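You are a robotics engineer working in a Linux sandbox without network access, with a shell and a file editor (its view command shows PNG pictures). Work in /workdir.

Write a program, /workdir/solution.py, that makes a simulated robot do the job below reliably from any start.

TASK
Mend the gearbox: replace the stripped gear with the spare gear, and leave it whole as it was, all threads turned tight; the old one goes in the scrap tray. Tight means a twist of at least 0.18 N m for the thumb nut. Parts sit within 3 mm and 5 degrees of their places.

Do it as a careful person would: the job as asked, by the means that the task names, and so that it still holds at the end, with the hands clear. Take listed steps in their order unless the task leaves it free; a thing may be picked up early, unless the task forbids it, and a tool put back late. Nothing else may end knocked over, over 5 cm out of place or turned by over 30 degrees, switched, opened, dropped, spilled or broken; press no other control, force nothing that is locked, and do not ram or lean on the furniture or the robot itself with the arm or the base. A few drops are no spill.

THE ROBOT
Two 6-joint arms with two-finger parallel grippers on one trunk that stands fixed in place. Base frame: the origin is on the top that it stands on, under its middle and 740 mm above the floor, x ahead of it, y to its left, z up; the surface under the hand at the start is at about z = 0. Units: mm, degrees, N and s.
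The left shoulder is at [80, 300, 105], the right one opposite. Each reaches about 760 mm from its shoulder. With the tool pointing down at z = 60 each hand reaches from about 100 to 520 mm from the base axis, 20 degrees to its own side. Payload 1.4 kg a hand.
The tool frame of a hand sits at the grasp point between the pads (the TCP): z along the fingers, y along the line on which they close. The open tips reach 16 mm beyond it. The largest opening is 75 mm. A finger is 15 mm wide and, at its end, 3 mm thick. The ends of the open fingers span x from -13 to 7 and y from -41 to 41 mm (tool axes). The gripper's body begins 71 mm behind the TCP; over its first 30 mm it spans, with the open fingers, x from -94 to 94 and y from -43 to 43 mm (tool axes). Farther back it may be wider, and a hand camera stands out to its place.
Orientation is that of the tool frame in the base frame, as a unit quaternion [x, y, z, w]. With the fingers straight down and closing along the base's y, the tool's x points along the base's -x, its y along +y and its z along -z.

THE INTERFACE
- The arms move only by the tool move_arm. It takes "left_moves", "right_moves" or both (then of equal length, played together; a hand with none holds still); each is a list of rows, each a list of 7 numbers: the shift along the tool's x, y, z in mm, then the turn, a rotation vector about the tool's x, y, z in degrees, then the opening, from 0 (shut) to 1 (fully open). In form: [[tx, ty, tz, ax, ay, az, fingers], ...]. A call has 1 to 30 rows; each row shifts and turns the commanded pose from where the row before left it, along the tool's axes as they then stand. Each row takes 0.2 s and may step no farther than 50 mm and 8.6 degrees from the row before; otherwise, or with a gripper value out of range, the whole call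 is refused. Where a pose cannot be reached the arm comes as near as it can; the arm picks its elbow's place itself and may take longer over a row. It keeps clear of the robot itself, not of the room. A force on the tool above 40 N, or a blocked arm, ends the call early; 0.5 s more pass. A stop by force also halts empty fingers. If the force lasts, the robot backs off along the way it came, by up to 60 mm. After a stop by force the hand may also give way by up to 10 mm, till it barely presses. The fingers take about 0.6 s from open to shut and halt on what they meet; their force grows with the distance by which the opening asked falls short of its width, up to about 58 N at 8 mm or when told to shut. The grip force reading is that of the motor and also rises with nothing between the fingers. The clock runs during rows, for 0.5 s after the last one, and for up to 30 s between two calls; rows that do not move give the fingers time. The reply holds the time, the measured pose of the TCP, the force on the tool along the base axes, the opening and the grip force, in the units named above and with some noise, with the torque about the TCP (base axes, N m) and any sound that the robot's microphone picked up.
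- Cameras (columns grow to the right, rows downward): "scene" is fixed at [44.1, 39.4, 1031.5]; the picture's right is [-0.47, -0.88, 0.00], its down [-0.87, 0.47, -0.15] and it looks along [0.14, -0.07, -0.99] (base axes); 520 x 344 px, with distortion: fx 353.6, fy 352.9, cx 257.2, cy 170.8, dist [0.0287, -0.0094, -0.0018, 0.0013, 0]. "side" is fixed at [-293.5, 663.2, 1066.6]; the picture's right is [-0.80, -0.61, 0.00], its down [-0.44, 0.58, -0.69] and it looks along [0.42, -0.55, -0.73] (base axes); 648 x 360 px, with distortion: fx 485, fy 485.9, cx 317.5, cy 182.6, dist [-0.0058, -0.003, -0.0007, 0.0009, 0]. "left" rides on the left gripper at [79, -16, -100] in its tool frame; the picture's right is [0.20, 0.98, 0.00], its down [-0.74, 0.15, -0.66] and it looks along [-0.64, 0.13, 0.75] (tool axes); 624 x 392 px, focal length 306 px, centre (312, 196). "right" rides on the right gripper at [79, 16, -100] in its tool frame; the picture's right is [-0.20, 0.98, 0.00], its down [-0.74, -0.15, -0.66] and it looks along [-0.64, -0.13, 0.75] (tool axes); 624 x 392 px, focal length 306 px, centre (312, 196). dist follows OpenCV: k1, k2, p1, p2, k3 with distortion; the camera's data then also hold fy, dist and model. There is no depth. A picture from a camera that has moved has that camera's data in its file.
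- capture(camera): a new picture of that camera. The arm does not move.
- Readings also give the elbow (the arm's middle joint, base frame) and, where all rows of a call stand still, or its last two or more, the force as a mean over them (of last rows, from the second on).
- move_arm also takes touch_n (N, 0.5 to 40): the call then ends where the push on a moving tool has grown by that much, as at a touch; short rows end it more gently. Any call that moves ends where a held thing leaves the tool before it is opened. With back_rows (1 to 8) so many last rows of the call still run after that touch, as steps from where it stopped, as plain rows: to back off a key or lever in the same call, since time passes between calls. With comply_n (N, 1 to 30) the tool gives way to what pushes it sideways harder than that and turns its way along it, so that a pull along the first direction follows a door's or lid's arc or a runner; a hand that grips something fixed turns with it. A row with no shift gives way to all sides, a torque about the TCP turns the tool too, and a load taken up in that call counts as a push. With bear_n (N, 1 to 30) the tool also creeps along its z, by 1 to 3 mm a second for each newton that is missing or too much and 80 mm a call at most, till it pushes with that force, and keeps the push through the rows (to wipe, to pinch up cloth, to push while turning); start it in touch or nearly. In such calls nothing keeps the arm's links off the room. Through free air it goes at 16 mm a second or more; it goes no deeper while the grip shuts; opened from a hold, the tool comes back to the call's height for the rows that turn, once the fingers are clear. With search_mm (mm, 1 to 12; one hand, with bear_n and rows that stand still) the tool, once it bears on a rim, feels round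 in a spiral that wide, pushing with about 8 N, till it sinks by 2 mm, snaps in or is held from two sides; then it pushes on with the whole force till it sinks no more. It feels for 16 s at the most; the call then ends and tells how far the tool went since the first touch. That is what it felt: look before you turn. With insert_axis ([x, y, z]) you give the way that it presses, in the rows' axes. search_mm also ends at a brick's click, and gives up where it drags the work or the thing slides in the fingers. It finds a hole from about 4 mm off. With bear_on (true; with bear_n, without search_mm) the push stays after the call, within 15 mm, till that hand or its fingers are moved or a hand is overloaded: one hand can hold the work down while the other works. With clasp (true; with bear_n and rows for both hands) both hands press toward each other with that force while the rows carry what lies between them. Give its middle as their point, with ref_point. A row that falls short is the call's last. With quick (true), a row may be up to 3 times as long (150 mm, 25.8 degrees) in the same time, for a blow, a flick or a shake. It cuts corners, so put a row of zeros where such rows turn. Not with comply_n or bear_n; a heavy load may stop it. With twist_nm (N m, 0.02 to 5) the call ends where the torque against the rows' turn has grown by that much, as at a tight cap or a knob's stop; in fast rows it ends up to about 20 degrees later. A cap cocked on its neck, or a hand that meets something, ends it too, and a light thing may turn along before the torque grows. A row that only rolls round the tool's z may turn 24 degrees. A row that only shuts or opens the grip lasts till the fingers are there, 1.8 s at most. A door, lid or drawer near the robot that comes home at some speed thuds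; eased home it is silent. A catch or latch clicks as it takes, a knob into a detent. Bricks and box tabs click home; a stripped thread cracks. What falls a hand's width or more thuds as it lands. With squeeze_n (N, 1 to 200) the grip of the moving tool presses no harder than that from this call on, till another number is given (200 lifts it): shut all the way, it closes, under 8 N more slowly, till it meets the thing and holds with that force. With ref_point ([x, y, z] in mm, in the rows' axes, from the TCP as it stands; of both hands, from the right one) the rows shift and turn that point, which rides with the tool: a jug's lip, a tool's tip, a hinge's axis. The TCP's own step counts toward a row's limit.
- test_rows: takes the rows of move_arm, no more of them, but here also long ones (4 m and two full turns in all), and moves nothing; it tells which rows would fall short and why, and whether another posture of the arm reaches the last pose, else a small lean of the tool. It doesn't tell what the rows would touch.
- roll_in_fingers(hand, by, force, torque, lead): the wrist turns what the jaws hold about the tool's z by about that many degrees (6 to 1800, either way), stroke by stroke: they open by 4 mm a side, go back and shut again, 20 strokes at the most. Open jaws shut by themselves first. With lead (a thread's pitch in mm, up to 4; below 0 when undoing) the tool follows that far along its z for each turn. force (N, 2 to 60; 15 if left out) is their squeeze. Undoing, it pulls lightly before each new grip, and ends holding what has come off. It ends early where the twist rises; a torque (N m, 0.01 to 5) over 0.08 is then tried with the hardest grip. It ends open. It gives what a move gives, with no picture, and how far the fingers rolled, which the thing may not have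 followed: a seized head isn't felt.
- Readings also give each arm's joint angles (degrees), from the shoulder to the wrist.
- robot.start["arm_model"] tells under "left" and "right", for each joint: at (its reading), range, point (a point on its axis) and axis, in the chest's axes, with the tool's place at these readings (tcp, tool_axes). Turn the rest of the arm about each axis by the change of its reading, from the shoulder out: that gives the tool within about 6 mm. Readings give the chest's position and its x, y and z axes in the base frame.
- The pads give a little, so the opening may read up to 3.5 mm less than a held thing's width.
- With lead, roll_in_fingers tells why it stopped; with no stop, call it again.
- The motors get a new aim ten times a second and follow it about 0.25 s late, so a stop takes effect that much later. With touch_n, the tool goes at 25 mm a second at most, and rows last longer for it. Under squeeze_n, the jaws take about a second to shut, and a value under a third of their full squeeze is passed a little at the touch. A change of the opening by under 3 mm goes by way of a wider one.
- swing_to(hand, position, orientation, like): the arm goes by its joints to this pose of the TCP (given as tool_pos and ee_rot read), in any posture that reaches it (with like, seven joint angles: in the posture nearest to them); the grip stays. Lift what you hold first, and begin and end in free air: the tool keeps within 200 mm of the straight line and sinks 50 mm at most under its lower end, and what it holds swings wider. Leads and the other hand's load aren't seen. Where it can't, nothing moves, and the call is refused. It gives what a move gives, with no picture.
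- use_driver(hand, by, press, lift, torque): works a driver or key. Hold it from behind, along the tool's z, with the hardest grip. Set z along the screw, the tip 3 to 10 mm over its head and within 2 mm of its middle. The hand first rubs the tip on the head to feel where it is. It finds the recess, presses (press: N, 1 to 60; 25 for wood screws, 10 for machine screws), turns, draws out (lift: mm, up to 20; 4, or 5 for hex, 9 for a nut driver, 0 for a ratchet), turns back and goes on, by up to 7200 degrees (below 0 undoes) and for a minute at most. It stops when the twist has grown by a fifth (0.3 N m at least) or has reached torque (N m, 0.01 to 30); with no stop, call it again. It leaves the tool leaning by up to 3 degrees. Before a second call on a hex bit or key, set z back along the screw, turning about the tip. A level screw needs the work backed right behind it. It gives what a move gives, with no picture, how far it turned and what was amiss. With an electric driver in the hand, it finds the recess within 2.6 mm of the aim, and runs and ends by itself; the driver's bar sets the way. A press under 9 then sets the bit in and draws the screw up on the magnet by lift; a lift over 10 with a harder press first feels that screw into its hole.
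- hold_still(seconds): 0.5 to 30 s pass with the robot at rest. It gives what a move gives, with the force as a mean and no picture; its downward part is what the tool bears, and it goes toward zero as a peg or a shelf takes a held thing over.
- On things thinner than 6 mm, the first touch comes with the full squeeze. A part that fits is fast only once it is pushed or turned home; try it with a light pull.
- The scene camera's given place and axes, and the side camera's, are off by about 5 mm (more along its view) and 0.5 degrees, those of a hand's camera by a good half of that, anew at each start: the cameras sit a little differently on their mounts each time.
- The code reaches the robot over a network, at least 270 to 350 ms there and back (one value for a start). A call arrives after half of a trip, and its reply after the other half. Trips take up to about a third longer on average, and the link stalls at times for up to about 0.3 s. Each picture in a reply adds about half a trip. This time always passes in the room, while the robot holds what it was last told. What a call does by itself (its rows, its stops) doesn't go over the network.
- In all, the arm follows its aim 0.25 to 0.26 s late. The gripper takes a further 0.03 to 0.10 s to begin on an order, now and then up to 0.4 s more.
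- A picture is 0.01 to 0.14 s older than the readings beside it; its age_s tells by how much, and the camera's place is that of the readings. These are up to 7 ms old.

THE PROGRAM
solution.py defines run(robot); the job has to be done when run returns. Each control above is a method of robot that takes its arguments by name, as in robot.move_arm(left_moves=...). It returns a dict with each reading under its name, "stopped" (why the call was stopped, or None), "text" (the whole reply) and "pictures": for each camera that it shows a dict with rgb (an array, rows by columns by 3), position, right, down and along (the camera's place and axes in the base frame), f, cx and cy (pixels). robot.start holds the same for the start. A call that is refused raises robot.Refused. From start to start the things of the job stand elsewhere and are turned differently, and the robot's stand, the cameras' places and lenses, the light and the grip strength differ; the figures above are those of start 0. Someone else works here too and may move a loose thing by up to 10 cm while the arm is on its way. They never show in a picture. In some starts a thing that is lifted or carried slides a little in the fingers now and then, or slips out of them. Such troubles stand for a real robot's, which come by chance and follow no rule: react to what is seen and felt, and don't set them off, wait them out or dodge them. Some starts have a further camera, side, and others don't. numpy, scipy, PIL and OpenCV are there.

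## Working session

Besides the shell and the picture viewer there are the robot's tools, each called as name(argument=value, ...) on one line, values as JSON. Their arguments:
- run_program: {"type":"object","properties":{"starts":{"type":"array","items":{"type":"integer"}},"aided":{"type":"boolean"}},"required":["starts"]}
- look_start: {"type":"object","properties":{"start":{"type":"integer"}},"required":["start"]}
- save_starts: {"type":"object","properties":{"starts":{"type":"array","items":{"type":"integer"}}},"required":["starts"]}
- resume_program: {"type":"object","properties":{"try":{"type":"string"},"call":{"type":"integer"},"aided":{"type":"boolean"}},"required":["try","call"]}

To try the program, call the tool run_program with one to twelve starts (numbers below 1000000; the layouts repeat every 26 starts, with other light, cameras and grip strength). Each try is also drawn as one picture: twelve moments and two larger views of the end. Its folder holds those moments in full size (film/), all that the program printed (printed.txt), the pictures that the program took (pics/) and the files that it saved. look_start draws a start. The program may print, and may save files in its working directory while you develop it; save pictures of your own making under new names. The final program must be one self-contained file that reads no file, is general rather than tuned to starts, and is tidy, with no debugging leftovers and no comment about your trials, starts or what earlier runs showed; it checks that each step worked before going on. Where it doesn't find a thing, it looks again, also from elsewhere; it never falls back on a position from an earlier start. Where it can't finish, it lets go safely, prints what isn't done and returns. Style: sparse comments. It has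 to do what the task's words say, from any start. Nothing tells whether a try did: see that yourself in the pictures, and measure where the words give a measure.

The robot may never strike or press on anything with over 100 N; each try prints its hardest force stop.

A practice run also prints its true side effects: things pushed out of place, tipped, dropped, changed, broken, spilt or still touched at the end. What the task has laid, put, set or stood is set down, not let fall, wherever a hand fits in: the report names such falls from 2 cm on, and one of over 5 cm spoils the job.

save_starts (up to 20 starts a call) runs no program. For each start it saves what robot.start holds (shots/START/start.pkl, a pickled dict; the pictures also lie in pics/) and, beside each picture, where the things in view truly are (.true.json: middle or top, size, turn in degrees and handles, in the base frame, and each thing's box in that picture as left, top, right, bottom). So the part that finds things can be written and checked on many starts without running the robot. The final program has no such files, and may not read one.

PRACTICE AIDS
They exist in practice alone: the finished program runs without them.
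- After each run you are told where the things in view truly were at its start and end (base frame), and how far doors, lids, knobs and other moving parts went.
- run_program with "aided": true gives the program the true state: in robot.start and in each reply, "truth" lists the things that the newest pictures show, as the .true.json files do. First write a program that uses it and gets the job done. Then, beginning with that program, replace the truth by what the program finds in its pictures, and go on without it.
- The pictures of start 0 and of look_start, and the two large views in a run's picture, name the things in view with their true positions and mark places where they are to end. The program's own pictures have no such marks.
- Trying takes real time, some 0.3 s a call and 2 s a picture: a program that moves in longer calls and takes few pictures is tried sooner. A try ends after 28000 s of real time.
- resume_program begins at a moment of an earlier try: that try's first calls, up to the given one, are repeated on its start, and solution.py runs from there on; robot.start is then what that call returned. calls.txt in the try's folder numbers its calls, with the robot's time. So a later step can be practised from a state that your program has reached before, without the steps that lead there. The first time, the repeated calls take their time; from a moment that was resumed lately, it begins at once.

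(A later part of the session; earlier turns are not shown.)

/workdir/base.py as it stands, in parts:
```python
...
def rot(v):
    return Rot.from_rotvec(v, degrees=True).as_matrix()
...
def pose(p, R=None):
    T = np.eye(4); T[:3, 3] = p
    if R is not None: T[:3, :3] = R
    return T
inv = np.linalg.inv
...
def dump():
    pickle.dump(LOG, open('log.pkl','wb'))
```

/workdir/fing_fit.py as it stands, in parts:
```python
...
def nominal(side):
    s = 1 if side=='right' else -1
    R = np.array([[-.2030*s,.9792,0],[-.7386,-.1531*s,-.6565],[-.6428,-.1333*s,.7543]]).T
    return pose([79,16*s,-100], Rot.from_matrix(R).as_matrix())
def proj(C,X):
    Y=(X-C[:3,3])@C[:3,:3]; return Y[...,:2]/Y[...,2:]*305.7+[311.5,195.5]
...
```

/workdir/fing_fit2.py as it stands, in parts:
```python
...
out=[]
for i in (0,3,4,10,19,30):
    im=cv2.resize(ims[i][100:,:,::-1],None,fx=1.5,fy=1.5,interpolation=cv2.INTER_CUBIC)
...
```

View /workdir/v/a.png

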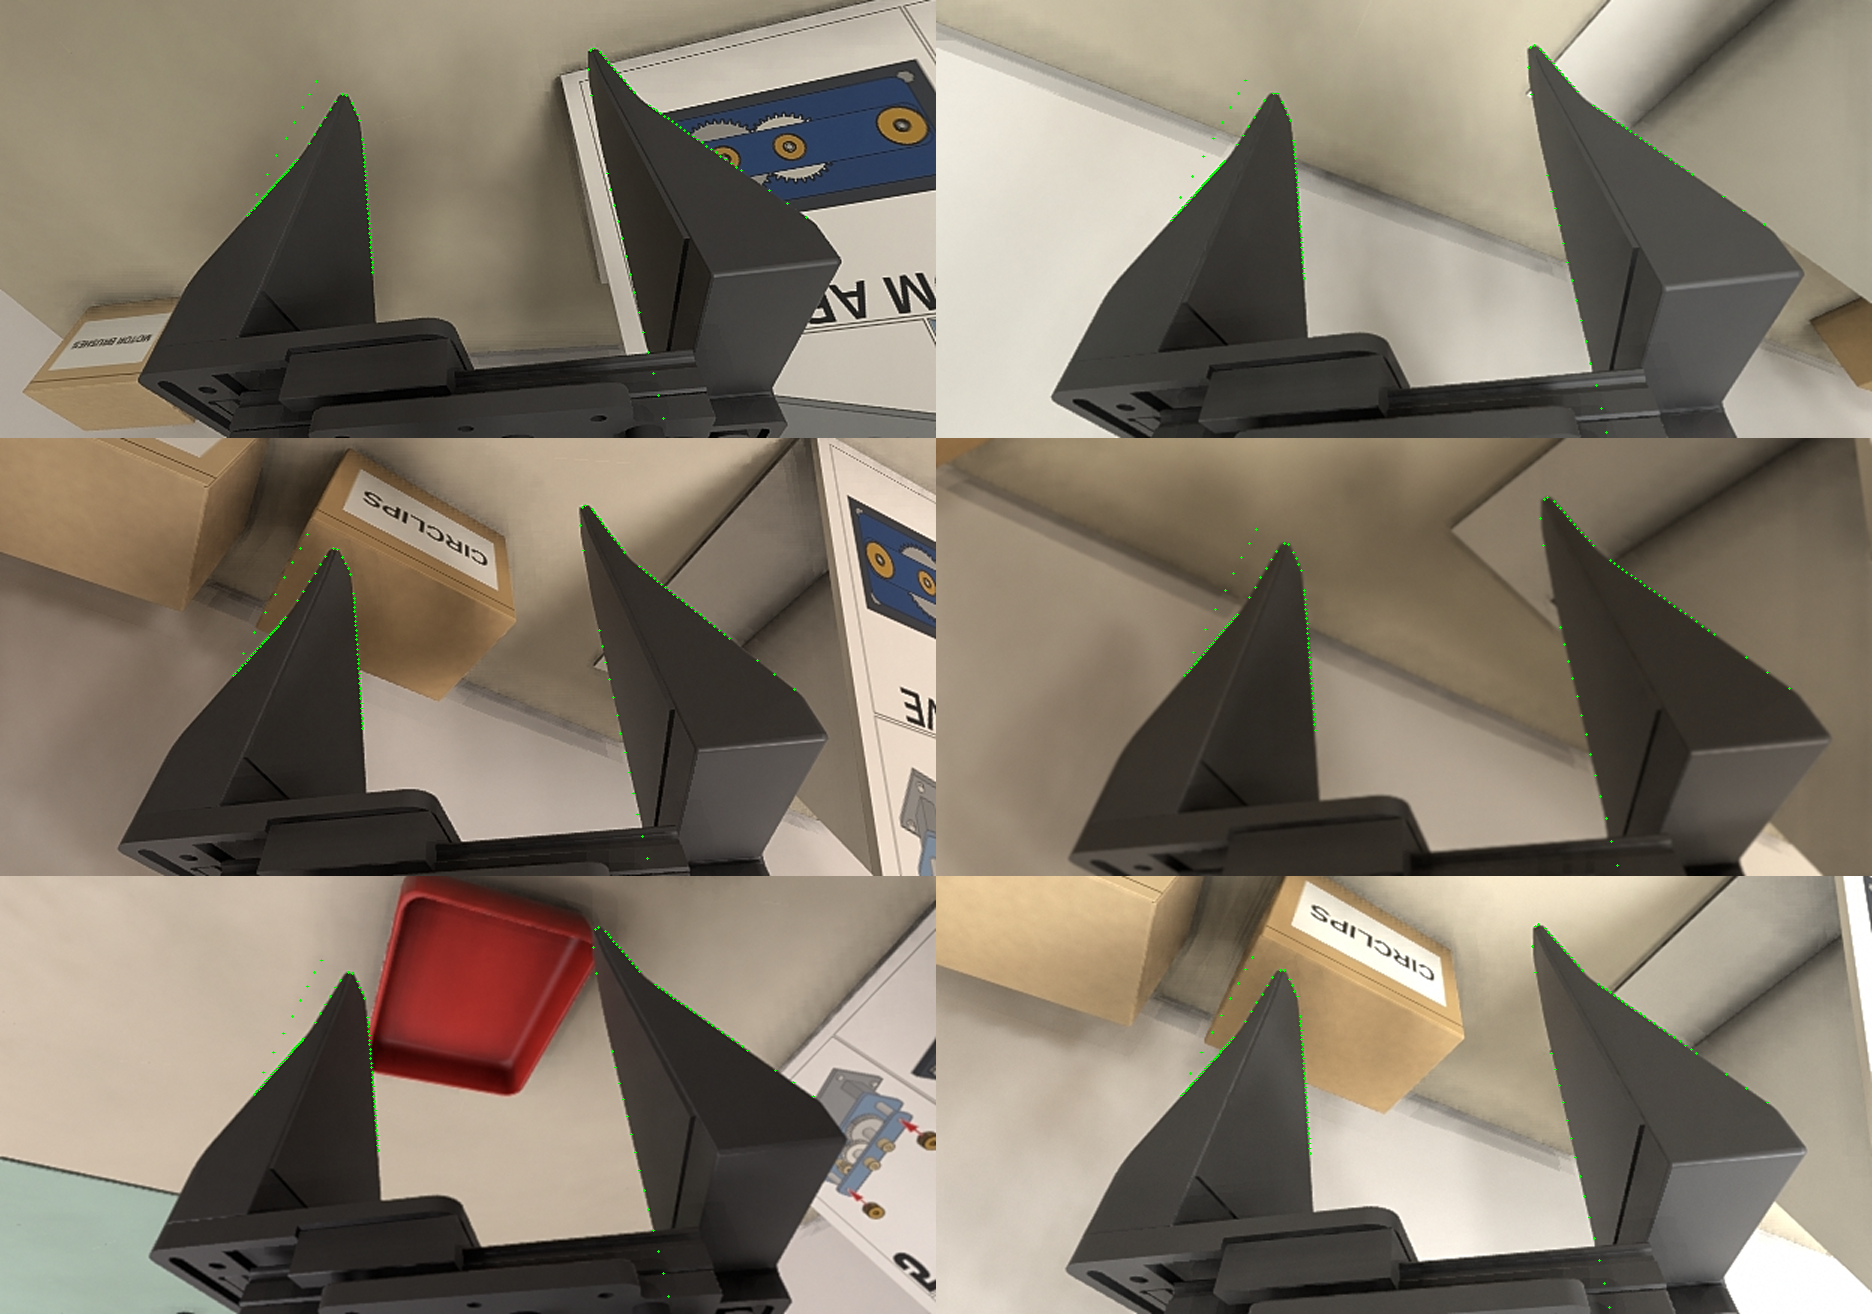

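```bash
cd /workdir; cat > fing_fit3.py <<'EOF'
from fing_fit import *
from scipy.ndimage import gaussian_filter
C0=nominal('right')
V0=np.array([[-38,2,-30],[-5.7,0,13.9],[3,0,15.5],[7,0,14],[7,2.2,14.6],[7,7,-12.6],[7,19,-42]],float)
NS=[24,3,0,2,12,14]
def samples(V,w):
    X=[];D=[]
    for sg in (1,-1):
        v=(V+[0,w/2,0])*[1,sg,1]
        for a,b,n in zip(v[:-1],v[1:],NS):
            if n==0: continue
            t=(np.arange(n)+.5)/n
            X.append(a+(b-a)*(0.08+0.84*t[:,None])); D.append(np.tile(sg*(b-a)/np.linalg.norm(b-a),(n,1)))
    return np.vstack(X),np.vstack(D)
def cam(x): return C0@pose(x[:3],rot(x[3:]))
def pn(C,X,D):
    p=proj(C,X); t=proj(C,X+D*.1)-p; t/=np.linalg.norm(t,axis=1)[:,None]
    return p,np.c_[t[:,1],-t[:,0]]
def samp(im,p): return map_coordinates(im,[p[...,1],p[...,0]],order=1,mode='nearest')
ims=[];idx=[];W=[]
for s in range(40):
    d=pickle.load(open(f'shots/{s}/start.pkl','rb'))
    ims+= [d['pictures']['right']['rgb'], d['pictures']['left']['rgb'][:,::-1]]; idx+=[2*s,2*s+1]; W+=[74.8,74.8]
for s in (0,1,9):
    L=[e for e in pickle.load(open(f'runs/005_start{s}/log.pkl','rb')) if e['kind']=='pic']
    for e in L[-2:]*4:
        l=e['side']=='left'; ims.append(e['pic']['rgb'][:,::-1] if l else e['pic']['rgb']); idx.append(2*s+l); W.append(e['r'][e['side']+'_width'])
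G=[im.astype(np.float32).max(2) for im in ims]
xs=pickle.load(open('fing.pkl','rb'))[1]; V=V0.copy()
def measure(g,C,X,D,L):
    p,n=pn(C,X,D); t=np.arange(-L,L+.01,.25)
    P=p[:,None]+t[None,:,None]*n[:,None]
    gr=samp(g,P+.75*n[:,None])-samp(g,P-.75*n[:,None])
    k=gr.argmax(1); w=np.clip(gr-.5*gr.max(1)[:,None],0,None)*(np.abs(t[None]-t[k][:,None])<1.6)
    off=(w*t).sum(1)/(w.sum(1)+1e-9)
    ok=(gr.max(1)>12)&(p[:,0]>3)&(p[:,0]<620)&(p[:,1]<388)
    return p+off[:,None]*n,n,ok
for it in range(10):
    M=[measure(g,cam(xs[i]),*samples(V,w),8 if it<2 else 2.5) for g,i,w in zip(G,idx,W)]
    Cs=[cam(xs[i]) for i in idx]
    def f(y):
        S={w:samples(y.reshape(-1,3),w)[0] for w in set(W)}
        return np.concatenate([((proj(C,S[w])-q)*n).sum(1)*ok for C,w,(q,n,ok) in zip(Cs,W,M)]+[(y-V0.ravel())*.7])
    r=least_squares(f,V.ravel(),loss='soft_l1',f_scale=.5); V=r.x.reshape(-1,3)
    if it>=2:
        for i in range(80):
            q,n,ok=M[i]; X=samples(V,74.8)[0]
            xs[i]=least_squares(lambda x:np.r_[((proj(cam(x),X)-q)*n).sum(1)*ok,x[:3]/8,x[3:]/.3*.5],xs[i],loss='cauchy',f_scale=.7).x
    m=xs.mean(0); xs-=m
    print(it,m,np.median(np.abs(r.fun)),np.percentile(np.abs(r.fun),90),xs.std(0))
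print(V.round(2).tolist()); print(xs[:4],xs[19])
out=[]
for i in (0,3,4,80,81,96):
    im=cv2.resize(ims[i][100:,:,::-1],None,fx=1.5,fy=1.5,interpolation=cv2.INTER_CUBIC)
    for p in proj(cam(xs[idx[i]]),samples(V,W[i])[0]): cv2.circle(im,(int((p[0]+.5)*1.5),int((p[1]-99.5)*1.5)),1,(0,255,0),-1)
    out.append(im)
cv2.imwrite('v/a.png',np.vstack([np.hstack(out[r*2:r*2+2]) for r in range(3)]))
pickle.dump((V,xs),open('fing3.pkl','wb'))
EOF
time python3 fing_fit3.py
```

```text
0 [-0. -0. -0. -0.  0. -0.] 0.24289176409761493 1.0661679235505175 [1.93 1.63 3.67 0.14 0.09 0.16]
1 [-0. -0. -0. -0.  0. -0.] 0.23842996703768865 1.1451287044818668 [1.93 1.63 3.67 0.14 0.09 0.16]
2 [ 0.05 -0.03 -0.18 -0.02  0.01 -0.01] 0.22858655220929014 0.9507972254291502 [1.78 1.6  3.66 0.16 0.14 0.16]
3 [ 0.11 -0.02 -0.18 -0.02 -0.02  0.  ] 0.24237131079282873 0.9449163412981706 [1.8  1.6  3.66 0.16 0.14 0.16]
4 [ 0.14 -0.02 -0.18 -0.02 -0.03  0.01] 0.23917984574234152 0.9667795248875445 [1.78 1.59 3.66 0.16 0.14 0.16]
5 [ 0.13 -0.02 -0.17 -0.02 -0.02  0.  ] 0.23962486605045846 1.019597098830423 [1.8  1.6  3.66 0.16 0.14 0.16]
6 [ 0.04 -0.01 -0.18 -0.01  0.01 -0.02] 0.23851984406602061 0.9612729778895527 [1.8  1.6  3.66 0.16 0.14 0.16]
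7 [ 0.09 -0.01 -0.17 -0.01 -0.01 -0.  ] 0.239333598093256 0.9777980499185441 [1.8  1.59 3.66 0.16 0.13 0.16]
8 [ 0.08 -0.01 -0.17 -0.01 -0.   -0.01] 0.24050104609646872 0.9834635102490383 [1.8  1.6  3.66 0.16 0.13 0.16]
9 [ 0.11 -0.01 -0.17 -0.01 -0.01  0.  ] 0.2405409230593958 0.9843160727571738 [1.8  1.6  3.66 0.16 0.13 0.16]
[[-39.95, 0.75, -29.06], [-5.31, -1.24, 9.66], [3.38, -0.65, 13.68], [7.52, 0.1, 12.89], [7.99, 1.78, 12.67], [8.06, 6.43, -13.87], [8.17, 18.23, -42.23]]
[[ 0.04  2.56 -3.87  0.09 -0.01  0.23]
 [-0.06  0.54 -1.21  0.2  -0.02  0.17]
 [-3.11  0.25  6.54  0.13 -0.1  -0.19]
 [ 0.09  1.84  1.37 -0.12  0.1   0.19]] [-1.37  1.92 -4.31  0.12 -0.07  0.19]
real	0m7.811s
user	0m11.473s
sys	0m0.332s
```

View /workdir/v/a.png

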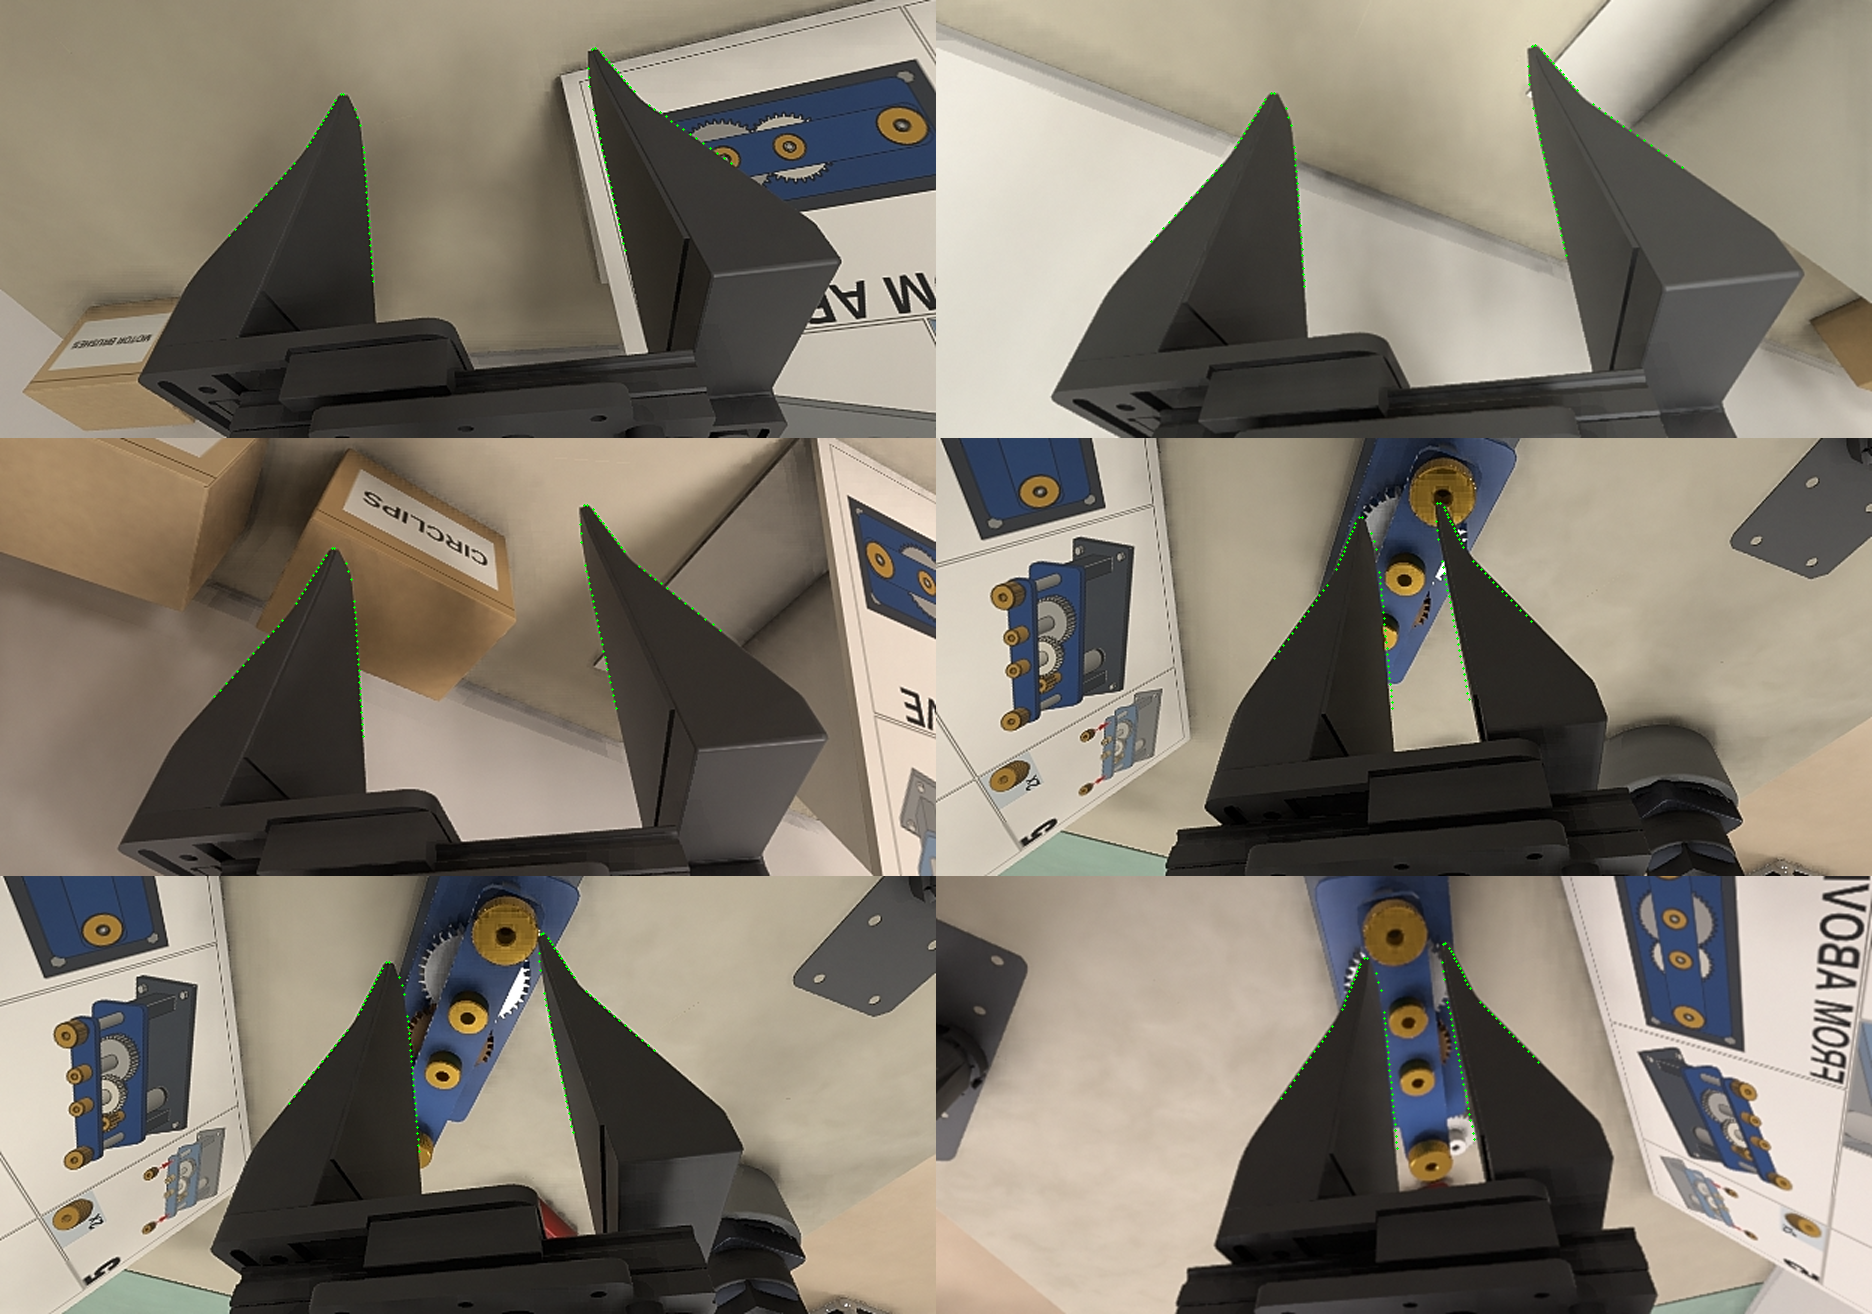

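```bash
cd /workdir; python3 - <<'EOF'
s=open('fing_fit3.py').read()
s=s.replace("V0=np.array([[-38,2,-30],[-5.7,0,13.9],[3,0,15.5],[7,0,14],[7,2.2,14.6],[7,7,-12.6],[7,19,-42]],float)","V0=np.array([[-39.95, 0.75, -29.06], [-5.31, -1.24, 9.66], [3.38, -0.65, 13.68], [7.52, 0.1, 12.89], [7.99, 1.78, 12.67], [8.06, 6.43, -13.87], [8.17, 18.23, -42.23]]*2,float)")
s=s.replace("v=(V+[0,w/2,0])*[1,sg,1]","v=((V[:7] if sg>0 else V[7:])+[0,w/2,0])*[1,sg,1]").replace("L[-2:]*4","[]").replace("*.7])","*4])").replace("(0,3,4,80,81,96)","(0,3,4,10,19,30)").replace('fing3.pkl','fing4.pkl').replace("V=r.x.reshape(-1,3)","V=r.x.reshape(-1,3); V0=V.copy()")
open('fing_fit4.py','w').write(s)
EOF
python3 fing_fit4.py | tail -8
```

```text
7 [ 0. -0.  0. -0. -0. -0.] 0.07695020876117409 0.2872857644047095 [1.8  1.6  3.66 0.16 0.13 0.16]
8 [ 0. -0.  0. -0. -0. -0.] 0.07616305762333528 0.2840600175183435 [1.8  1.6  3.67 0.16 0.13 0.16]
9 [ 0. -0.  0. -0. -0. -0.] 0.07647000390746325 0.28333379603843084 [1.8  1.6  3.67 0.16 0.13 0.16]
[[-40.1, 0.72, -28.93], [-8.81, -1.06, 7.97], [3.35, -0.92, 13.78], [7.67, 0.09, 13.02], [7.79, 1.74, 12.76], [7.65, 6.52, -13.54], [7.86, 18.37, -42.18], [-40.1, 0.83, -28.92], [-4.46, -1.14, 10.92], [3.39, -0.42, 13.61], [7.47, 0.11, 12.86], [7.94, 1.86, 12.83], [7.83, 6.6, -13.41], [7.98, 18.47, -42.15]]
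[[-0.01  2.53 -3.86  0.08  0.01  0.2 ]
 [-0.04  0.54 -1.18  0.21 -0.03  0.17]
 [-3.02  0.2   6.63  0.12 -0.15 -0.18]
 [ 0.02  1.86  1.34 -0.12  0.12  0.17]] [-1.37  1.92 -4.33  0.1  -0.07  0.2 ]
```

```bash
cd /workdir; cat > rough.py <<'EOF'
from fing_fit import *
from scipy.optimize import least_squares
L=pickle.load(open('runs/003_start0/log.pkl','rb'))
G=pose([280,-137,0],rot([0,0,-90]))
def C(i):
    p=L[i]['pictures']['right']; return inv(G)@pose(p['position'],Rot.from_matrix(np.c_[p['right'],p['down'],p['along']]).as_matrix())
def P(x,y,ox=0,oy=0,s=1.5): return np.array([623-((x-ox)/s-.17),391-((y-oy)/s-.17)])
def Z(x,y): return np.array([623-(115+x/4-.375),391-(195+y/4-.375)])
# pictures 1, 2, 3, 4
obs={1:dict(nA=P(1159,410,936),b1=P(1345,396,936),b2=P(1446,383,936),nB=P(1563,363,936),boltA=P(1183,569,936),boltB=P(1549,509,936),baseB=P(1573,529,936),deckA=P(1153,548,936),deckB=P(1584,482,936)),
 2:dict(b1=P(414,959,0,588),b2=P(507,1011,0,588),nB=P(639,1077,0,588),boltA=P(268,1016,0,588),baseA=P(242,1025,0,588),deckA=P(241,977,0,588)),
 3:dict(nA=P(1362,801,936,588),b1=P(1381,926,936,588),b2=P(1397,1025,936,588),deckA=P(1308,857,936,588),deckA2=P(1425,843,936,588)),
 4:dict(nA=Z(160,172),b1=Z(620,161),b2=Z(877,138),nB=Z(1172,85),boltB=Z(1248,655),baseB=Z(1333,715),deckA=Z(58,628),deckB=Z(1312,460))}
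def pts(g):
    bu,bv,bz,Bu,Bv,Bz,du,dv,dz=g
    return dict(nA=[-72,0,99],nB=[72,0,99],b1=[-10.7,0,94],b2=[27,0,94],boltA=[-bu,-bv,bz],boltB=[bu,-bv,bz],baseA=[-Bu,-Bv,Bz],baseB=[Bu,-Bv,Bz],deckA=[-du,-dv,dz],deckB=[du,-dv,dz],deckA2=[-du,dv,dz])
def f(x):
    X=pts(x[:9]); r=[]
    for k,(i,o) in enumerate(obs.items()):
        d=x[9+6*k:15+6*k]; c=C(i)@pose(d[:3],rot(d[3:]))
        r+=[proj(c,np.array(X[n],float))-p for n,p in o.items()]+[d[:3]/20,d[3:]/5]
    return np.concatenate(r)
r=least_squares(f,np.r_[90,30,8,98,38,5,86,30,52,np.zeros(24)])
print(r.x[:9],r.x[9:].reshape(4,6),np.abs(r.fun).max())
EOF
python3 rough.py
```

```text
[85.97 30.86  7.32 94.65 41.12  5.34 85.42 31.23 52.07] [[ -0.74   7.    -1.84   1.39  -1.16  -4.38]
 [ -3.92   9.48  -4.4    2.93  -0.44  -4.03]
 [-10.34   5.28  -4.05   3.11   1.97  -1.85]
 [ -3.65   6.79   2.92   2.2   -0.63  -5.42]] 1.883146323238833
```

```bash
cd /workdir; cat > vis.py <<'EOF'
from base import *
from scipy.ndimage import map_coordinates
F, CX, CY = 305.7, 311.5, 195.5
def nominal(side):
    s = 1 if side=='right' else -1
    R = np.array([[-.2030*s,.9792,0],[-.7386,-.1531*s,-.6565],[-.6428,-.1333*s,.7543]]).T
    return pose([79,16*s,-100], Rot.from_matrix(R).as_matrix())
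def apply(T, X): return X @ T[:3,:3].T + T[:3,3]
def pix(Y): return Y[...,:2] / np.maximum(Y[...,2:], 1) * F + [CX, CY]
def delta(x): return pose(x[:3], rot(x[3:]))
def sample(im, p):
    sh = p.shape[:-1]; p = p.reshape(-1, 1, 2).astype(np.float32); out = []
    for k in range(0, len(p), 30000):
        out.append(cv2.remap(im, p[k:k+30000], None, cv2.INTER_LINEAR, borderMode=cv2.BORDER_REPLICATE))
    return np.concatenate(out).reshape(sh + im.shape[2:])

TABLE, BLUE, DARK, BRASS, STEEL, WHITE, BROWN, HOLE, HAND, OTHER = range(10)
HUE = np.array([-.15, 1, .25, -1, .15, 0, -.9, np.nan, 0, np.nan])

class Solid:
    def __init__(s, stuff, z0, z1, x, a, b=None, corner=None, hole=0, y=0, edges=True, n=None):
        b = a if b is None else b; c = a if corner is None else corner
        s.stuff, s.z0, s.z1, s.at, s.r, s.hole, s.edges = stuff, z0, z1, np.array([x, y]), c, hole, edges
        s.round = corner is None
        t = np.radians(np.arange(0, 360, 15)); N = np.c_[np.cos(t), np.sin(t)]
        s.N = np.vstack([np.c_[N, 0*t], [[0,0,1],[0,0,-1]]])
        s.h = np.r_[N @ s.at + np.abs(N) @ [a-c, b-c] + c, z1, -z0]
        m = n or (max(4, int(c)), int((a-c)/1.5), int((b-c)/1.5)); s.n = m
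        t = (np.arange(4*m[0]) + .5) * np.pi / 2 / m[0]; N = np.c_[np.cos(t), np.sin(t)]
        P = [np.sign(N) * [a-c, b-c] + c*N]; Ns = [N]
        if c < 1: P, Ns = [], []
        for sg in (1, -1):
            u = ((np.arange(m[1]) + .5) / max(m[1],1) * 2 - 1) * (a-c); P.append(np.c_[u, 0*u + sg*b]); Ns.append(np.tile([0, sg], (m[1], 1)))
            u = ((np.arange(m[2]) + .5) / max(m[2],1) * 2 - 1) * (b-c); P.append(np.c_[0*u + sg*a, u]); Ns.append(np.tile([sg, 0], (m[2], 1)))
        s.P = np.vstack(P) + s.at; s.out = np.vstack(Ns)
    def lines(s, eye):
        T = np.c_[-s.out[:,1], s.out[:,0], np.zeros(len(s.P))]
        X = [np.c_[s.P, np.full(len(T), z)] for z in (s.z1, s.z0)]; D = [T, T]
        if s.round:
            v = eye[:2] - s.at; d = np.linalg.norm(v)
            k = np.arccos(min(1, s.r / d)); z = s.z0 + (s.z1 - s.z0) * (np.arange(6) + .5) / 6
            for a in np.arctan2(v[1], v[0]) + np.array([k, -k]):
                X.append(np.c_[np.tile(s.at + s.r*np.array([np.cos(a), np.sin(a)]), (6,1)), z]); D.append(np.tile([0,0,1.], (6,1)))
        if s.hole:
            t = np.arange(12) * np.pi / 6
            X.append(np.c_[s.at + s.hole*np.c_[np.cos(t), np.sin(t)], 0*t + s.z1]); D.append(np.c_[-np.sin(t), np.cos(t), 0*t])
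        return np.vstack(X), np.vstack(D)
    def hit(s, o, d):
        nd = d @ s.N.T; t = (s.h - s.N @ o) / np.where(np.abs(nd) < 1e-9, 1e-9, nd)
        t0 = np.where(nd < 0, t, -np.inf).max(1); t1 = np.where(nd >= 0, t, np.inf).min(1)
        t0 = np.where((t0 < t1) & (t0 > 0), t0, np.inf)
        stuff = np.full(len(d), s.stuff)
        if s.hole:
            P = o + d * np.minimum(t0, 1e4)[:, None]
            stuff[(np.linalg.norm(P[:,:2] - s.at, axis=1) < s.hole) & (P[:,2] > s.z1 - .01)] = HOLE
        return t0, stuff

def cast(scene, p):
    d = np.c_[(p - [CX, CY]) / F, np.ones(len(p))]
    depth = np.full(len(p), np.inf); stuff = np.full(len(p), TABLE)
    for solids, T in scene:
        Ti = inv(T); dd = d @ Ti[:3,:3].T
        for s in solids:
            t, m = s.hit(Ti[:3,3], dd); near = t < depth
            depth[near] = t[near]; stuff[near] = m[near]
    return depth, stuff

FINGER = [np.array([[8,0,13.5],[8,2.3,13.5],[3,-1.2,14.5],[-6,-1.5,11],[-6,2,11],[8,6.8,-13],[8,0,-13],[-25,0,-13],[-25,7,-13]]),
          np.array([[8,6.8,-13],[8,0,-13],[-25,0,-13],[-25,7,-13],[8,23.5,-52],[8,25,-60],[8,3,-60],[-70,1,-62],[-70,20,-62]])]
def hand_mask(cam, width, side):
    m = np.zeros((392, 624), np.uint8); Ci = inv(cam)
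    sg = 1 if side == 'right' else -1
    hulls = [(h + [0, width/2, 0]) * [1, k, 1] for h in FINGER for k in (1, -1)]
    hulls.append(np.array([[x, y*sg, z] for x in (7, -60) for y in (-width/2-25, -width/2+38) for z in (-59, -80)]))
    hulls.append(np.array([[x, y*sg, z] for x in (7, -60) for y in (-45, width/2+22) for z in (-67, -85)]))
    for h in hulls:
        cv2.fillConvexPoly(m, cv2.convexHull(np.round(pix(apply(Ci, h))).astype(np.int32)), 1)
    m[365:] = 1
    m[:2] = m[:, :2] = m[:, -2:] = 1
    return cv2.dilate(m, np.ones((3,3), np.uint8))

class View:
    def __init__(s, rgb, mask):
        s.rgb = rgb.astype(np.float32); s.mask = mask
        r, g, b = cv2.split(cv2.GaussianBlur(s.rgb, (0,0), .7))
        s.feat = np.dstack([np.clip((b - r) / (r + g + b + 20) / .3, -1, 1), np.log(r + g + b + 30)])
    def hidden(s, p):
        q = np.round(p).astype(int)
        return s.mask[np.clip(q[...,1], 0, 391), np.clip(q[...,0], 0, 623)] > 0

def normals(T, X, D):
    p = pix(apply(T, X)); t = pix(apply(T, X + .1*D)) - p
    t /= np.linalg.norm(t, axis=1)[:, None] + 1e-12
    return p, np.c_[t[:,1], -t[:,0]]

def all_lines(solids, T):
    L = [s.lines(inv(T)[:3,3]) for s in solids if s.edges]
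    return np.vstack([l[0] for l in L]), np.vstack([l[1] for l in L])

def outline(view, solids, T, others=()):
    X, D = all_lines(solids, T); idx = np.arange(len(X))
    p, n = normals(T, X, D); z = apply(T, X)[:,2]
    k = (z > 20) & ~(view.hidden(p) | view.hidden(p + 2*n) | view.hidden(p - 2*n))
    X, D, p, n, z, idx = X[k], D[k], p[k], n[k], z[k], idx[k]
    depth, stuff = cast([(solids, T), *others], np.vstack([p + o*n for o in (0, -.6, .6, -2.5, 2.5)]))
    _, a, b, a2, b2 = stuff.reshape(5, -1)
    k = (depth[:len(p)] > z - 1.5) & (a != b) & (a == a2) & (b == b2)
    dh = np.nan_to_num(HUE[b] - HUE[a]); W = np.zeros((len(p), 2))
    W[:,0] = np.where(np.abs(dh) >= .7, np.sign(dh), 0)
    for dark, light in ((DARK, TABLE), (HOLE, BRASS), (HOLE, WHITE), (DARK, WHITE)):
        W[:,1] += 1.*((a == dark) & (b == light)) - ((b == dark) & (a == light))
    k &= W.any(1)
    return X[k], D[k], W[k], idx[k]

def measure(view, p, n, W, reach):
    t = np.arange(-reach, reach + .01, .5); P = p[:,None] + t[None,:,None] * n[:,None]
    g = ((sample(view.feat, P + 1.25*n[:,None]) - sample(view.feat, P - 1.25*n[:,None])) * W[:,None]).sum(2)
    g[view.hidden(P)] = 0
    k = (g * (1 - .35*(t/reach)**2)).argmax(1); strength = g[np.arange(len(p)), k]
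    p = p + t[k][:,None] * n
    t = np.arange(-3, 3.01, .25); c = sample(view.rgb, p[:,None] + t[None,:,None] * n[:,None])
    u = c[:,-7:].mean(1) - c[:,:7].mean(1); u /= np.linalg.norm(u, axis=1)[:,None] + 1e-6
    c = (c * u[:,None]).sum(2); g = (c[:,4:] - c[:,:-4])[:,3:-3]; t = t[5:-5]
    w = np.clip(g - .5*g.max(1)[:,None], 0, None)
    return p + ((w @ t) / (w.sum(1) + 1e-6))[:,None] * n, np.clip((strength - .08) / .2, 0, 1)

def solve(resid, x, sigma, weight, scale):
    for _ in range(4):
        r = resid(x); J = np.stack([(resid(x + .01*e) - r) / .01 for e in np.eye(len(x))], 1)
        w = weight / (1 + (r/scale)**2)**2 / (4 * scale**2)
        H = J.T @ (J * w[:,None]) + np.diag(1 / sigma**2)
        x = x - np.linalg.solve(H, J.T @ (w*r) + x / sigma**2)
    return x, H

def sweep(view, solids, place, tries, reach, others=()):
    X, D, W, _ = outline(view, solids, place(tries[0]), others)
    if len(X) < 10: return None
    k = slice(None, None, max(1, len(X)//200)); X, D, W = X[k], D[k], W[k]
    feat = cv2.GaussianBlur(view.feat, (0,0), 1.5)
    g = np.arange(-(reach//2)*2, reach + 1, 2); S = np.stack(np.meshgrid(g, g), -1).reshape(-1, 1, 2)
    best = (-1e9,)
    for x in tries:
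        p, n = normals(place(x), X, D)
        sc = np.clip(((sample(feat, p + S + 2.5*n) - sample(feat, p + S - 2.5*n)) * W).sum(2), -.3, .6)
        sc = (sc * ~view.hidden(p + S)).mean(1)
        if sc.max() > best[0]: best = (sc.max(), x, p + S[sc.argmax()])
    return best[1], X, best[2]

def fit(view, solids, place, sigma, reach=0, tries=None, others=(), x=None):
    sigma = np.array(sigma, float); x = np.zeros(len(sigma)) if x is None else x
    if reach:
        found = sweep(view, solids, place, tries or [x], reach, others)
        if found is None: return x, 0, 0, None
        x, X, q = found
        x, _ = solve(lambda y: (pix(apply(place(y), X)) - q).ravel(), np.array(x, float), sigma, 1, 10*reach**.5)
        x, _ = solve(lambda y: (pix(apply(place(y), X)) - q).ravel(), x, sigma, 1, 10)
    for reach, scale in ((7, 4), (5, 2.5), (3, 1.5), (2, .8), (2, .7)):
        X, D, W, idx = outline(view, solids, place(x), others)
        if len(X) < 10: return x, 0, 0, None
        p, n = normals(place(x), X, D); q, w = measure(view, p, n, W, reach)
        resid = lambda y: ((pix(apply(place(y), X)) - q) * n).sum(1)
        x, H = solve(resid, x, sigma, w, scale)
    good = (np.abs(resid(x)) < 1) & (w > .3)
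    return x, good.mean(), good.sum(), dict(X=X, q=q, n=n, w=w, idx=idx, r=resid(x), H=H)

def draw(view, T, info, s=3, solids=None, crop=True):
    im = cv2.resize(view.rgb.astype(np.uint8)[:,:,::-1], None, fx=s, fy=s, interpolation=cv2.INTER_CUBIC)
    cs, _ = cv2.findContours(cv2.resize(view.mask, None, fx=s, fy=s, interpolation=0), cv2.RETR_LIST, cv2.CHAIN_APPROX_NONE)
    cv2.drawContours(im, cs, -1, (255,0,255), 1)
    if solids:
        for so in solids:
            X = so.lines(inv(T)[:3,3])[0]; Y = apply(T, X); P = pix(Y)
            for p in P[cast([(solids, T)], P)[0] > Y[:,2] - 1.5]: cv2.circle(im, tuple(int(v) for v in (p+.5)*s), 1, (255,255,0), -1)
    if info:
        for p, r, w in zip(pix(apply(T, info['X'])), info['r'], info['w']):
            cv2.circle(im, tuple(int(v) for v in (p+.5)*s), 1, (0,255,0) if abs(r) < 1 and w > .3 else (0,0,255), -1)
    return im
EOF
cat > bundle.py <<'EOF'
from vis import *
from scipy.optimize import least_squares
from scipy.sparse import lil_matrix
G0=dict(Bu=95,Bv=41,Bz=5,du=86,dv=31,dz1=52,dz0=47,dc=6,pu=84,pv=14,pz0=81,pz1=85,pc=7,nr=12.3,nz0=89,nh=3,br=8,bh=3,b1=-10.7,b2=27,bz=94,postr=6)
NN={}
def model(g):
    S=[]
    def add(*a,**k):
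        i=len(S); s=Solid(*a,n=NN.get(i),**k); NN[i]=s.n; S.append(s)
    add(DARK,0,g['Bz'],0,g['Bu'],g['Bv'],.5)
    add(BLUE,g['dz0'],g['dz1'],0,g['du'],g['dv'],g['dc'])
    add(BLUE,g['pz0'],g['pz1'],0,g['pu'],g['pv'],g['pc'])
    for s in (-1,1):
        add(BRASS,g['nz0'],99,72*s,g['nr'],hole=g['nh'])
        add(OTHER,85,g['nz0'],72*s,7,edges=False)
        add(OTHER,52,81,72*s,g['postr'],edges=False)
        add(DARK,5,47,72*s,7,18,.5,edges=False)
    for b in ('b1','b2'): add(BRASS,g['pz1'],g['bz'],g[b],g['br'],hole=g['bh'])
    add(OTHER,61,69,-10.7,24,edges=False); add(OTHER,52,60,27,28.5,edges=False); add(OTHER,52,69,-44,12,edges=False)
    add(OTHER,52,80,27,8,edges=False);add(OTHER,52,80,-10.7,8,edges=False)
    return S
def load(run,s):
    xs=pickle.load(open('fing4.pkl','rb'))[1]
    L=[e for e in pickle.load(open(f'runs/{run}_start{s}/log.pkl','rb')) if e['kind']=='pic']
    side=L[0]['side']; x=xs[2*s+(side=='left')].copy()
    if side=='left': x*=[-1,1,1,1,-1,-1]
    cam=nominal(side)@delta(x)
    t={t['name']:t for t in L[0]['truth']}['bearing plate']
    G=pose([*t['centre'][:2],0],rot([0,0,t['yaw']]))
    out=[]
    for e in L:
        T=pose(e['r'][side+'_tool_pos'],Rot.from_quat(e['r'][side+'_ee_rot']).as_matrix())
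        out.append(dict(view=View(e['pic']['rgb'],hand_mask(cam,e['r'][side+'_width'],side)),T=T,cam=cam,G=G,e=e,side=side,s=s))
    return out
def placer(v): return lambda x: inv(v['T']@delta(x)@v['cam'])@v['G']
if __name__=='__main__':
    V=sum([load('005',s) for s in (0,1,9)],[])
    g=dict(G0); S=model(g)
    for v in V:
        tries=[np.array([0,0,z,0,0,a]) for z in (0,-8,8) for a in (0,-4,4)]
        v['x'],f,n,v['info']=fit(v['view'],S,placer(v),[10,10,10,4,4,4],40,tries); v['f']=f
    print(np.array([v['f'] for v in V]))
    keys=[k for k in g if k not in('postr',)]
    for it in range(5):
        U=[v for v in V if v['f']>.35]
        def res(g,v,x,S):
            T=placer(v)(x); i=v['info']; X=all_lines(S,T)[0][i['idx']]
            return ((pix(apply(T,X))-i['q'])*i['n']).sum(1)
        H=np.eye(len(keys))*2.; b=np.zeros(len(keys))
        Sk=[model({**g,k:g[k]+.02}) for k in keys]
        for v in U:
            r=res(g,v,v['x'],S); w=v['info']['w']/(1+(r/(1.5 if it<2 else .8))**2)**2
            Jg=np.stack([(res(g,v,v['x'],s)-r)/.02 for s in Sk],1); Jx=np.stack([(res(g,v,v['x']+.01*e,S)-r)/.01 for e in np.eye(6)],1)
            A=np.linalg.inv(Jx.T@(Jx*w[:,None])+np.eye(6)*.01); B=Jg.T@(Jx*w[:,None])
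            H+=Jg.T@(Jg*w[:,None])-B@A@B.T; b+=Jg.T@(w*r)-B@A@(Jx.T@(w*r))
        d=-np.linalg.solve(H,b)
        for k,dd in zip(keys,d): g[k]+=dd*1.3
        S=model(g)
        for v in V: v['x'],v['f'],n,v['info']=fit(v['view'],S,placer(v),[10,10,10,4,4,4],x=v['x'])
        print(it,len(U),np.mean([v['f'] for v in V]),np.median(np.abs(np.concatenate([v['info']['r'] for v in V]))),{k:round(float(g[k]),2) for k in keys})
    print(np.array([v['f'] for v in V]))
    pickle.dump((g,[{k:v[k] for k in ('x','f','T','cam','G','side','s')}|dict(r=v['e']['r'],cmd=v['e']['cmd'],H=v['info']['H']) for v in V]),open('bundle.pkl','wb'))
    ims=[draw(V[i]['view'],placer(V[i])(V[i]['x']),V[i]['info'],2,S)[:500,160:1100] for i in (14,28,52,66,90,104)]
    cv2.imwrite('v/a.png',np.vstack([np.hstack(ims[r*2:r*2+2]) for r in range(3)]))
EOF
time python3 bundle.py
```

```text
[0.65 0.74 0.69 0.64 0.72 0.65 0.76 0.65 0.71 0.64 0.67 0.62 0.65 0.76 0.68 0.64 0.61 0.67 0.68 0.67 0.7  0.71 0.62 0.75 0.74 0.65 0.68 0.6  0.73 0.72 0.68 0.69 0.66
 0.68 0.71 0.76 0.73 0.72 0.74 0.73 0.72 0.66 0.67 0.73 0.67 0.72 0.64 0.66 0.75 0.73 0.69 0.77 0.67 0.66 0.7  0.66 0.67 0.69 0.61 0.63 0.65 0.67 0.75 0.59 0.6  0.7
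 0.55 0.73 0.72 0.67 0.64 0.74 0.74 0.68 0.76 0.74 0.74 0.72 0.72 0.68 0.64 0.7  0.76 0.69 0.75 0.64 0.75 0.68 0.7  0.77 0.69 0.62 0.66 0.67 0.77 0.65 0.66 0.6  0.68
 0.73 0.7  0.67 0.66 0.72 0.7  0.79 0.67 0.68 0.72 0.74 0.73 0.66 0.74 0.73]
0 114 0.9041035033858961 0.250111359490776 {'Bu': 95.89, 'Bv': 40.59, 'Bz': 3.73, 'du': 86.04, 'dv': 31.78, 'dz1': 52.3, 'dz0': 48.17, 'dc': 7.13, 'pu': 83.94, 'pv': 13.94, 'pz0': 82.11, 'pz1': 85.29, 'pc': 7.33, 'nr': 12.53, 'nz0': 90.82, 'nh': 3.46, 'br': 8.47, 'bh': 3.2, 'b1': -10.79, 'b2': 26.97, 'bz': 94.85}
1 114 0.9274601313805515 0.2049072930138425 {'Bu': 96.47, 'Bv': 40.31, 'Bz': 2.79, 'du': 86.04, 'dv': 31.99, 'dz1': 52.15, 'dz0': 48.21, 'dc': 7.45, 'pu': 83.82, 'pv': 13.88, 'pz0': 82.01, 'pz1': 85.46, 'pc': 7.15, 'nr': 12.57, 'nz0': 90.83, 'nh': 3.48, 'br': 8.68, 'bh': 3.23, 'b1': -10.76, 'b2': 27.02, 'bz': 94.7}
2 114 0.9238953270825868 0.20261055315389567 {'Bu': 96.73, 'Bv': 40.28, 'Bz': 2.31, 'du': 86.08, 'dv': 32.02, 'dz1': 52.09, 'dz0': 48.29, 'dc': 7.54, 'pu': 83.78, 'pv': 13.86, 'pz0': 81.94, 'pz1': 85.56, 'pc': 7.02, 'nr': 12.59, 'nz0': 90.89, 'nh': 3.44, 'br': 8.74, 'bh': 3.23, 'b1': -10.74, 'b2': 27.05, 'bz': 94.7}
3 114 0.9243497479261009 0.20218070921702774 {'Bu': 96.87, 'Bv': 40.26, 'Bz': 1.65, 'du': 86.12, 'dv': 32.04, 'dz1': 52.05, 'dz0': 48.34, 'dc': 7.59, 'pu': 83.75, 'pv': 13.84, 'pz0': 81.91, 'pz1': 85.6, 'pc': 6.92, 'nr': 12.6, 'nz0': 90.89, 'nh': 3.43, 'br': 8.77, 'bh': 3.22, 'b1': -10.74, 'b2': 27.05, 'bz': 94.69}
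4 114 0.9130065081702249 0.1955916993113986 {'Bu': 97.04, 'Bv': 40.25, 'Bz': 0.76, 'du': 86.17, 'dv': 32.06, 'dz1': 52.0, 'dz0': 48.38, 'dc': 7.63, 'pu': 83.74, 'pv': 13.83, 'pz0': 81.88, 'pz1': 85.61, 'pc': 6.89, 'nr': 12.6, 'nz0': 90.88, 'nh': 3.43, 'br': 8.78, 'bh': 3.22, 'b1': -10.74, 'b2': 27.05, 'bz': 94.68}
[0.94 0.94 0.96 0.95 0.97 0.97 0.96 0.94 0.96 0.9  0.97 0.91 0.9  0.91 0.81 0.92 0.91 0.87 0.88 0.9  0.87 0.94 0.91 0.91 0.92 0.93 0.9  0.92 0.94 0.89 0.72 0.81 0.8
 0.87 0.85 0.82 0.79 0.79 0.87 0.88 0.91 0.94 0.96 0.95 0.93 0.97 0.97 0.94 0.95 0.96 0.96 0.97 0.95 0.97 0.95 0.93 0.94 0.94 0.9  0.91 0.92 0.87 0.94 0.9  0.9  0.88
 0.92 0.87 0.93 0.9  0.9  0.86 0.91 0.89 0.91 0.9  0.95 0.95 0.98 0.96 0.97 0.95 0.94 0.95 0.95 0.91 0.97 0.97 0.9  0.93 0.91 0.92 0.9  0.89 0.88 0.89 0.89 0.89 0.91
 0.87 0.9  0.92 0.93 0.91 0.96 0.91 0.93 0.81 0.96 0.92 0.89 0.89 0.89 0.88]
real	2m28.627s
user	2m29.857s
sys	0m4.296s
```

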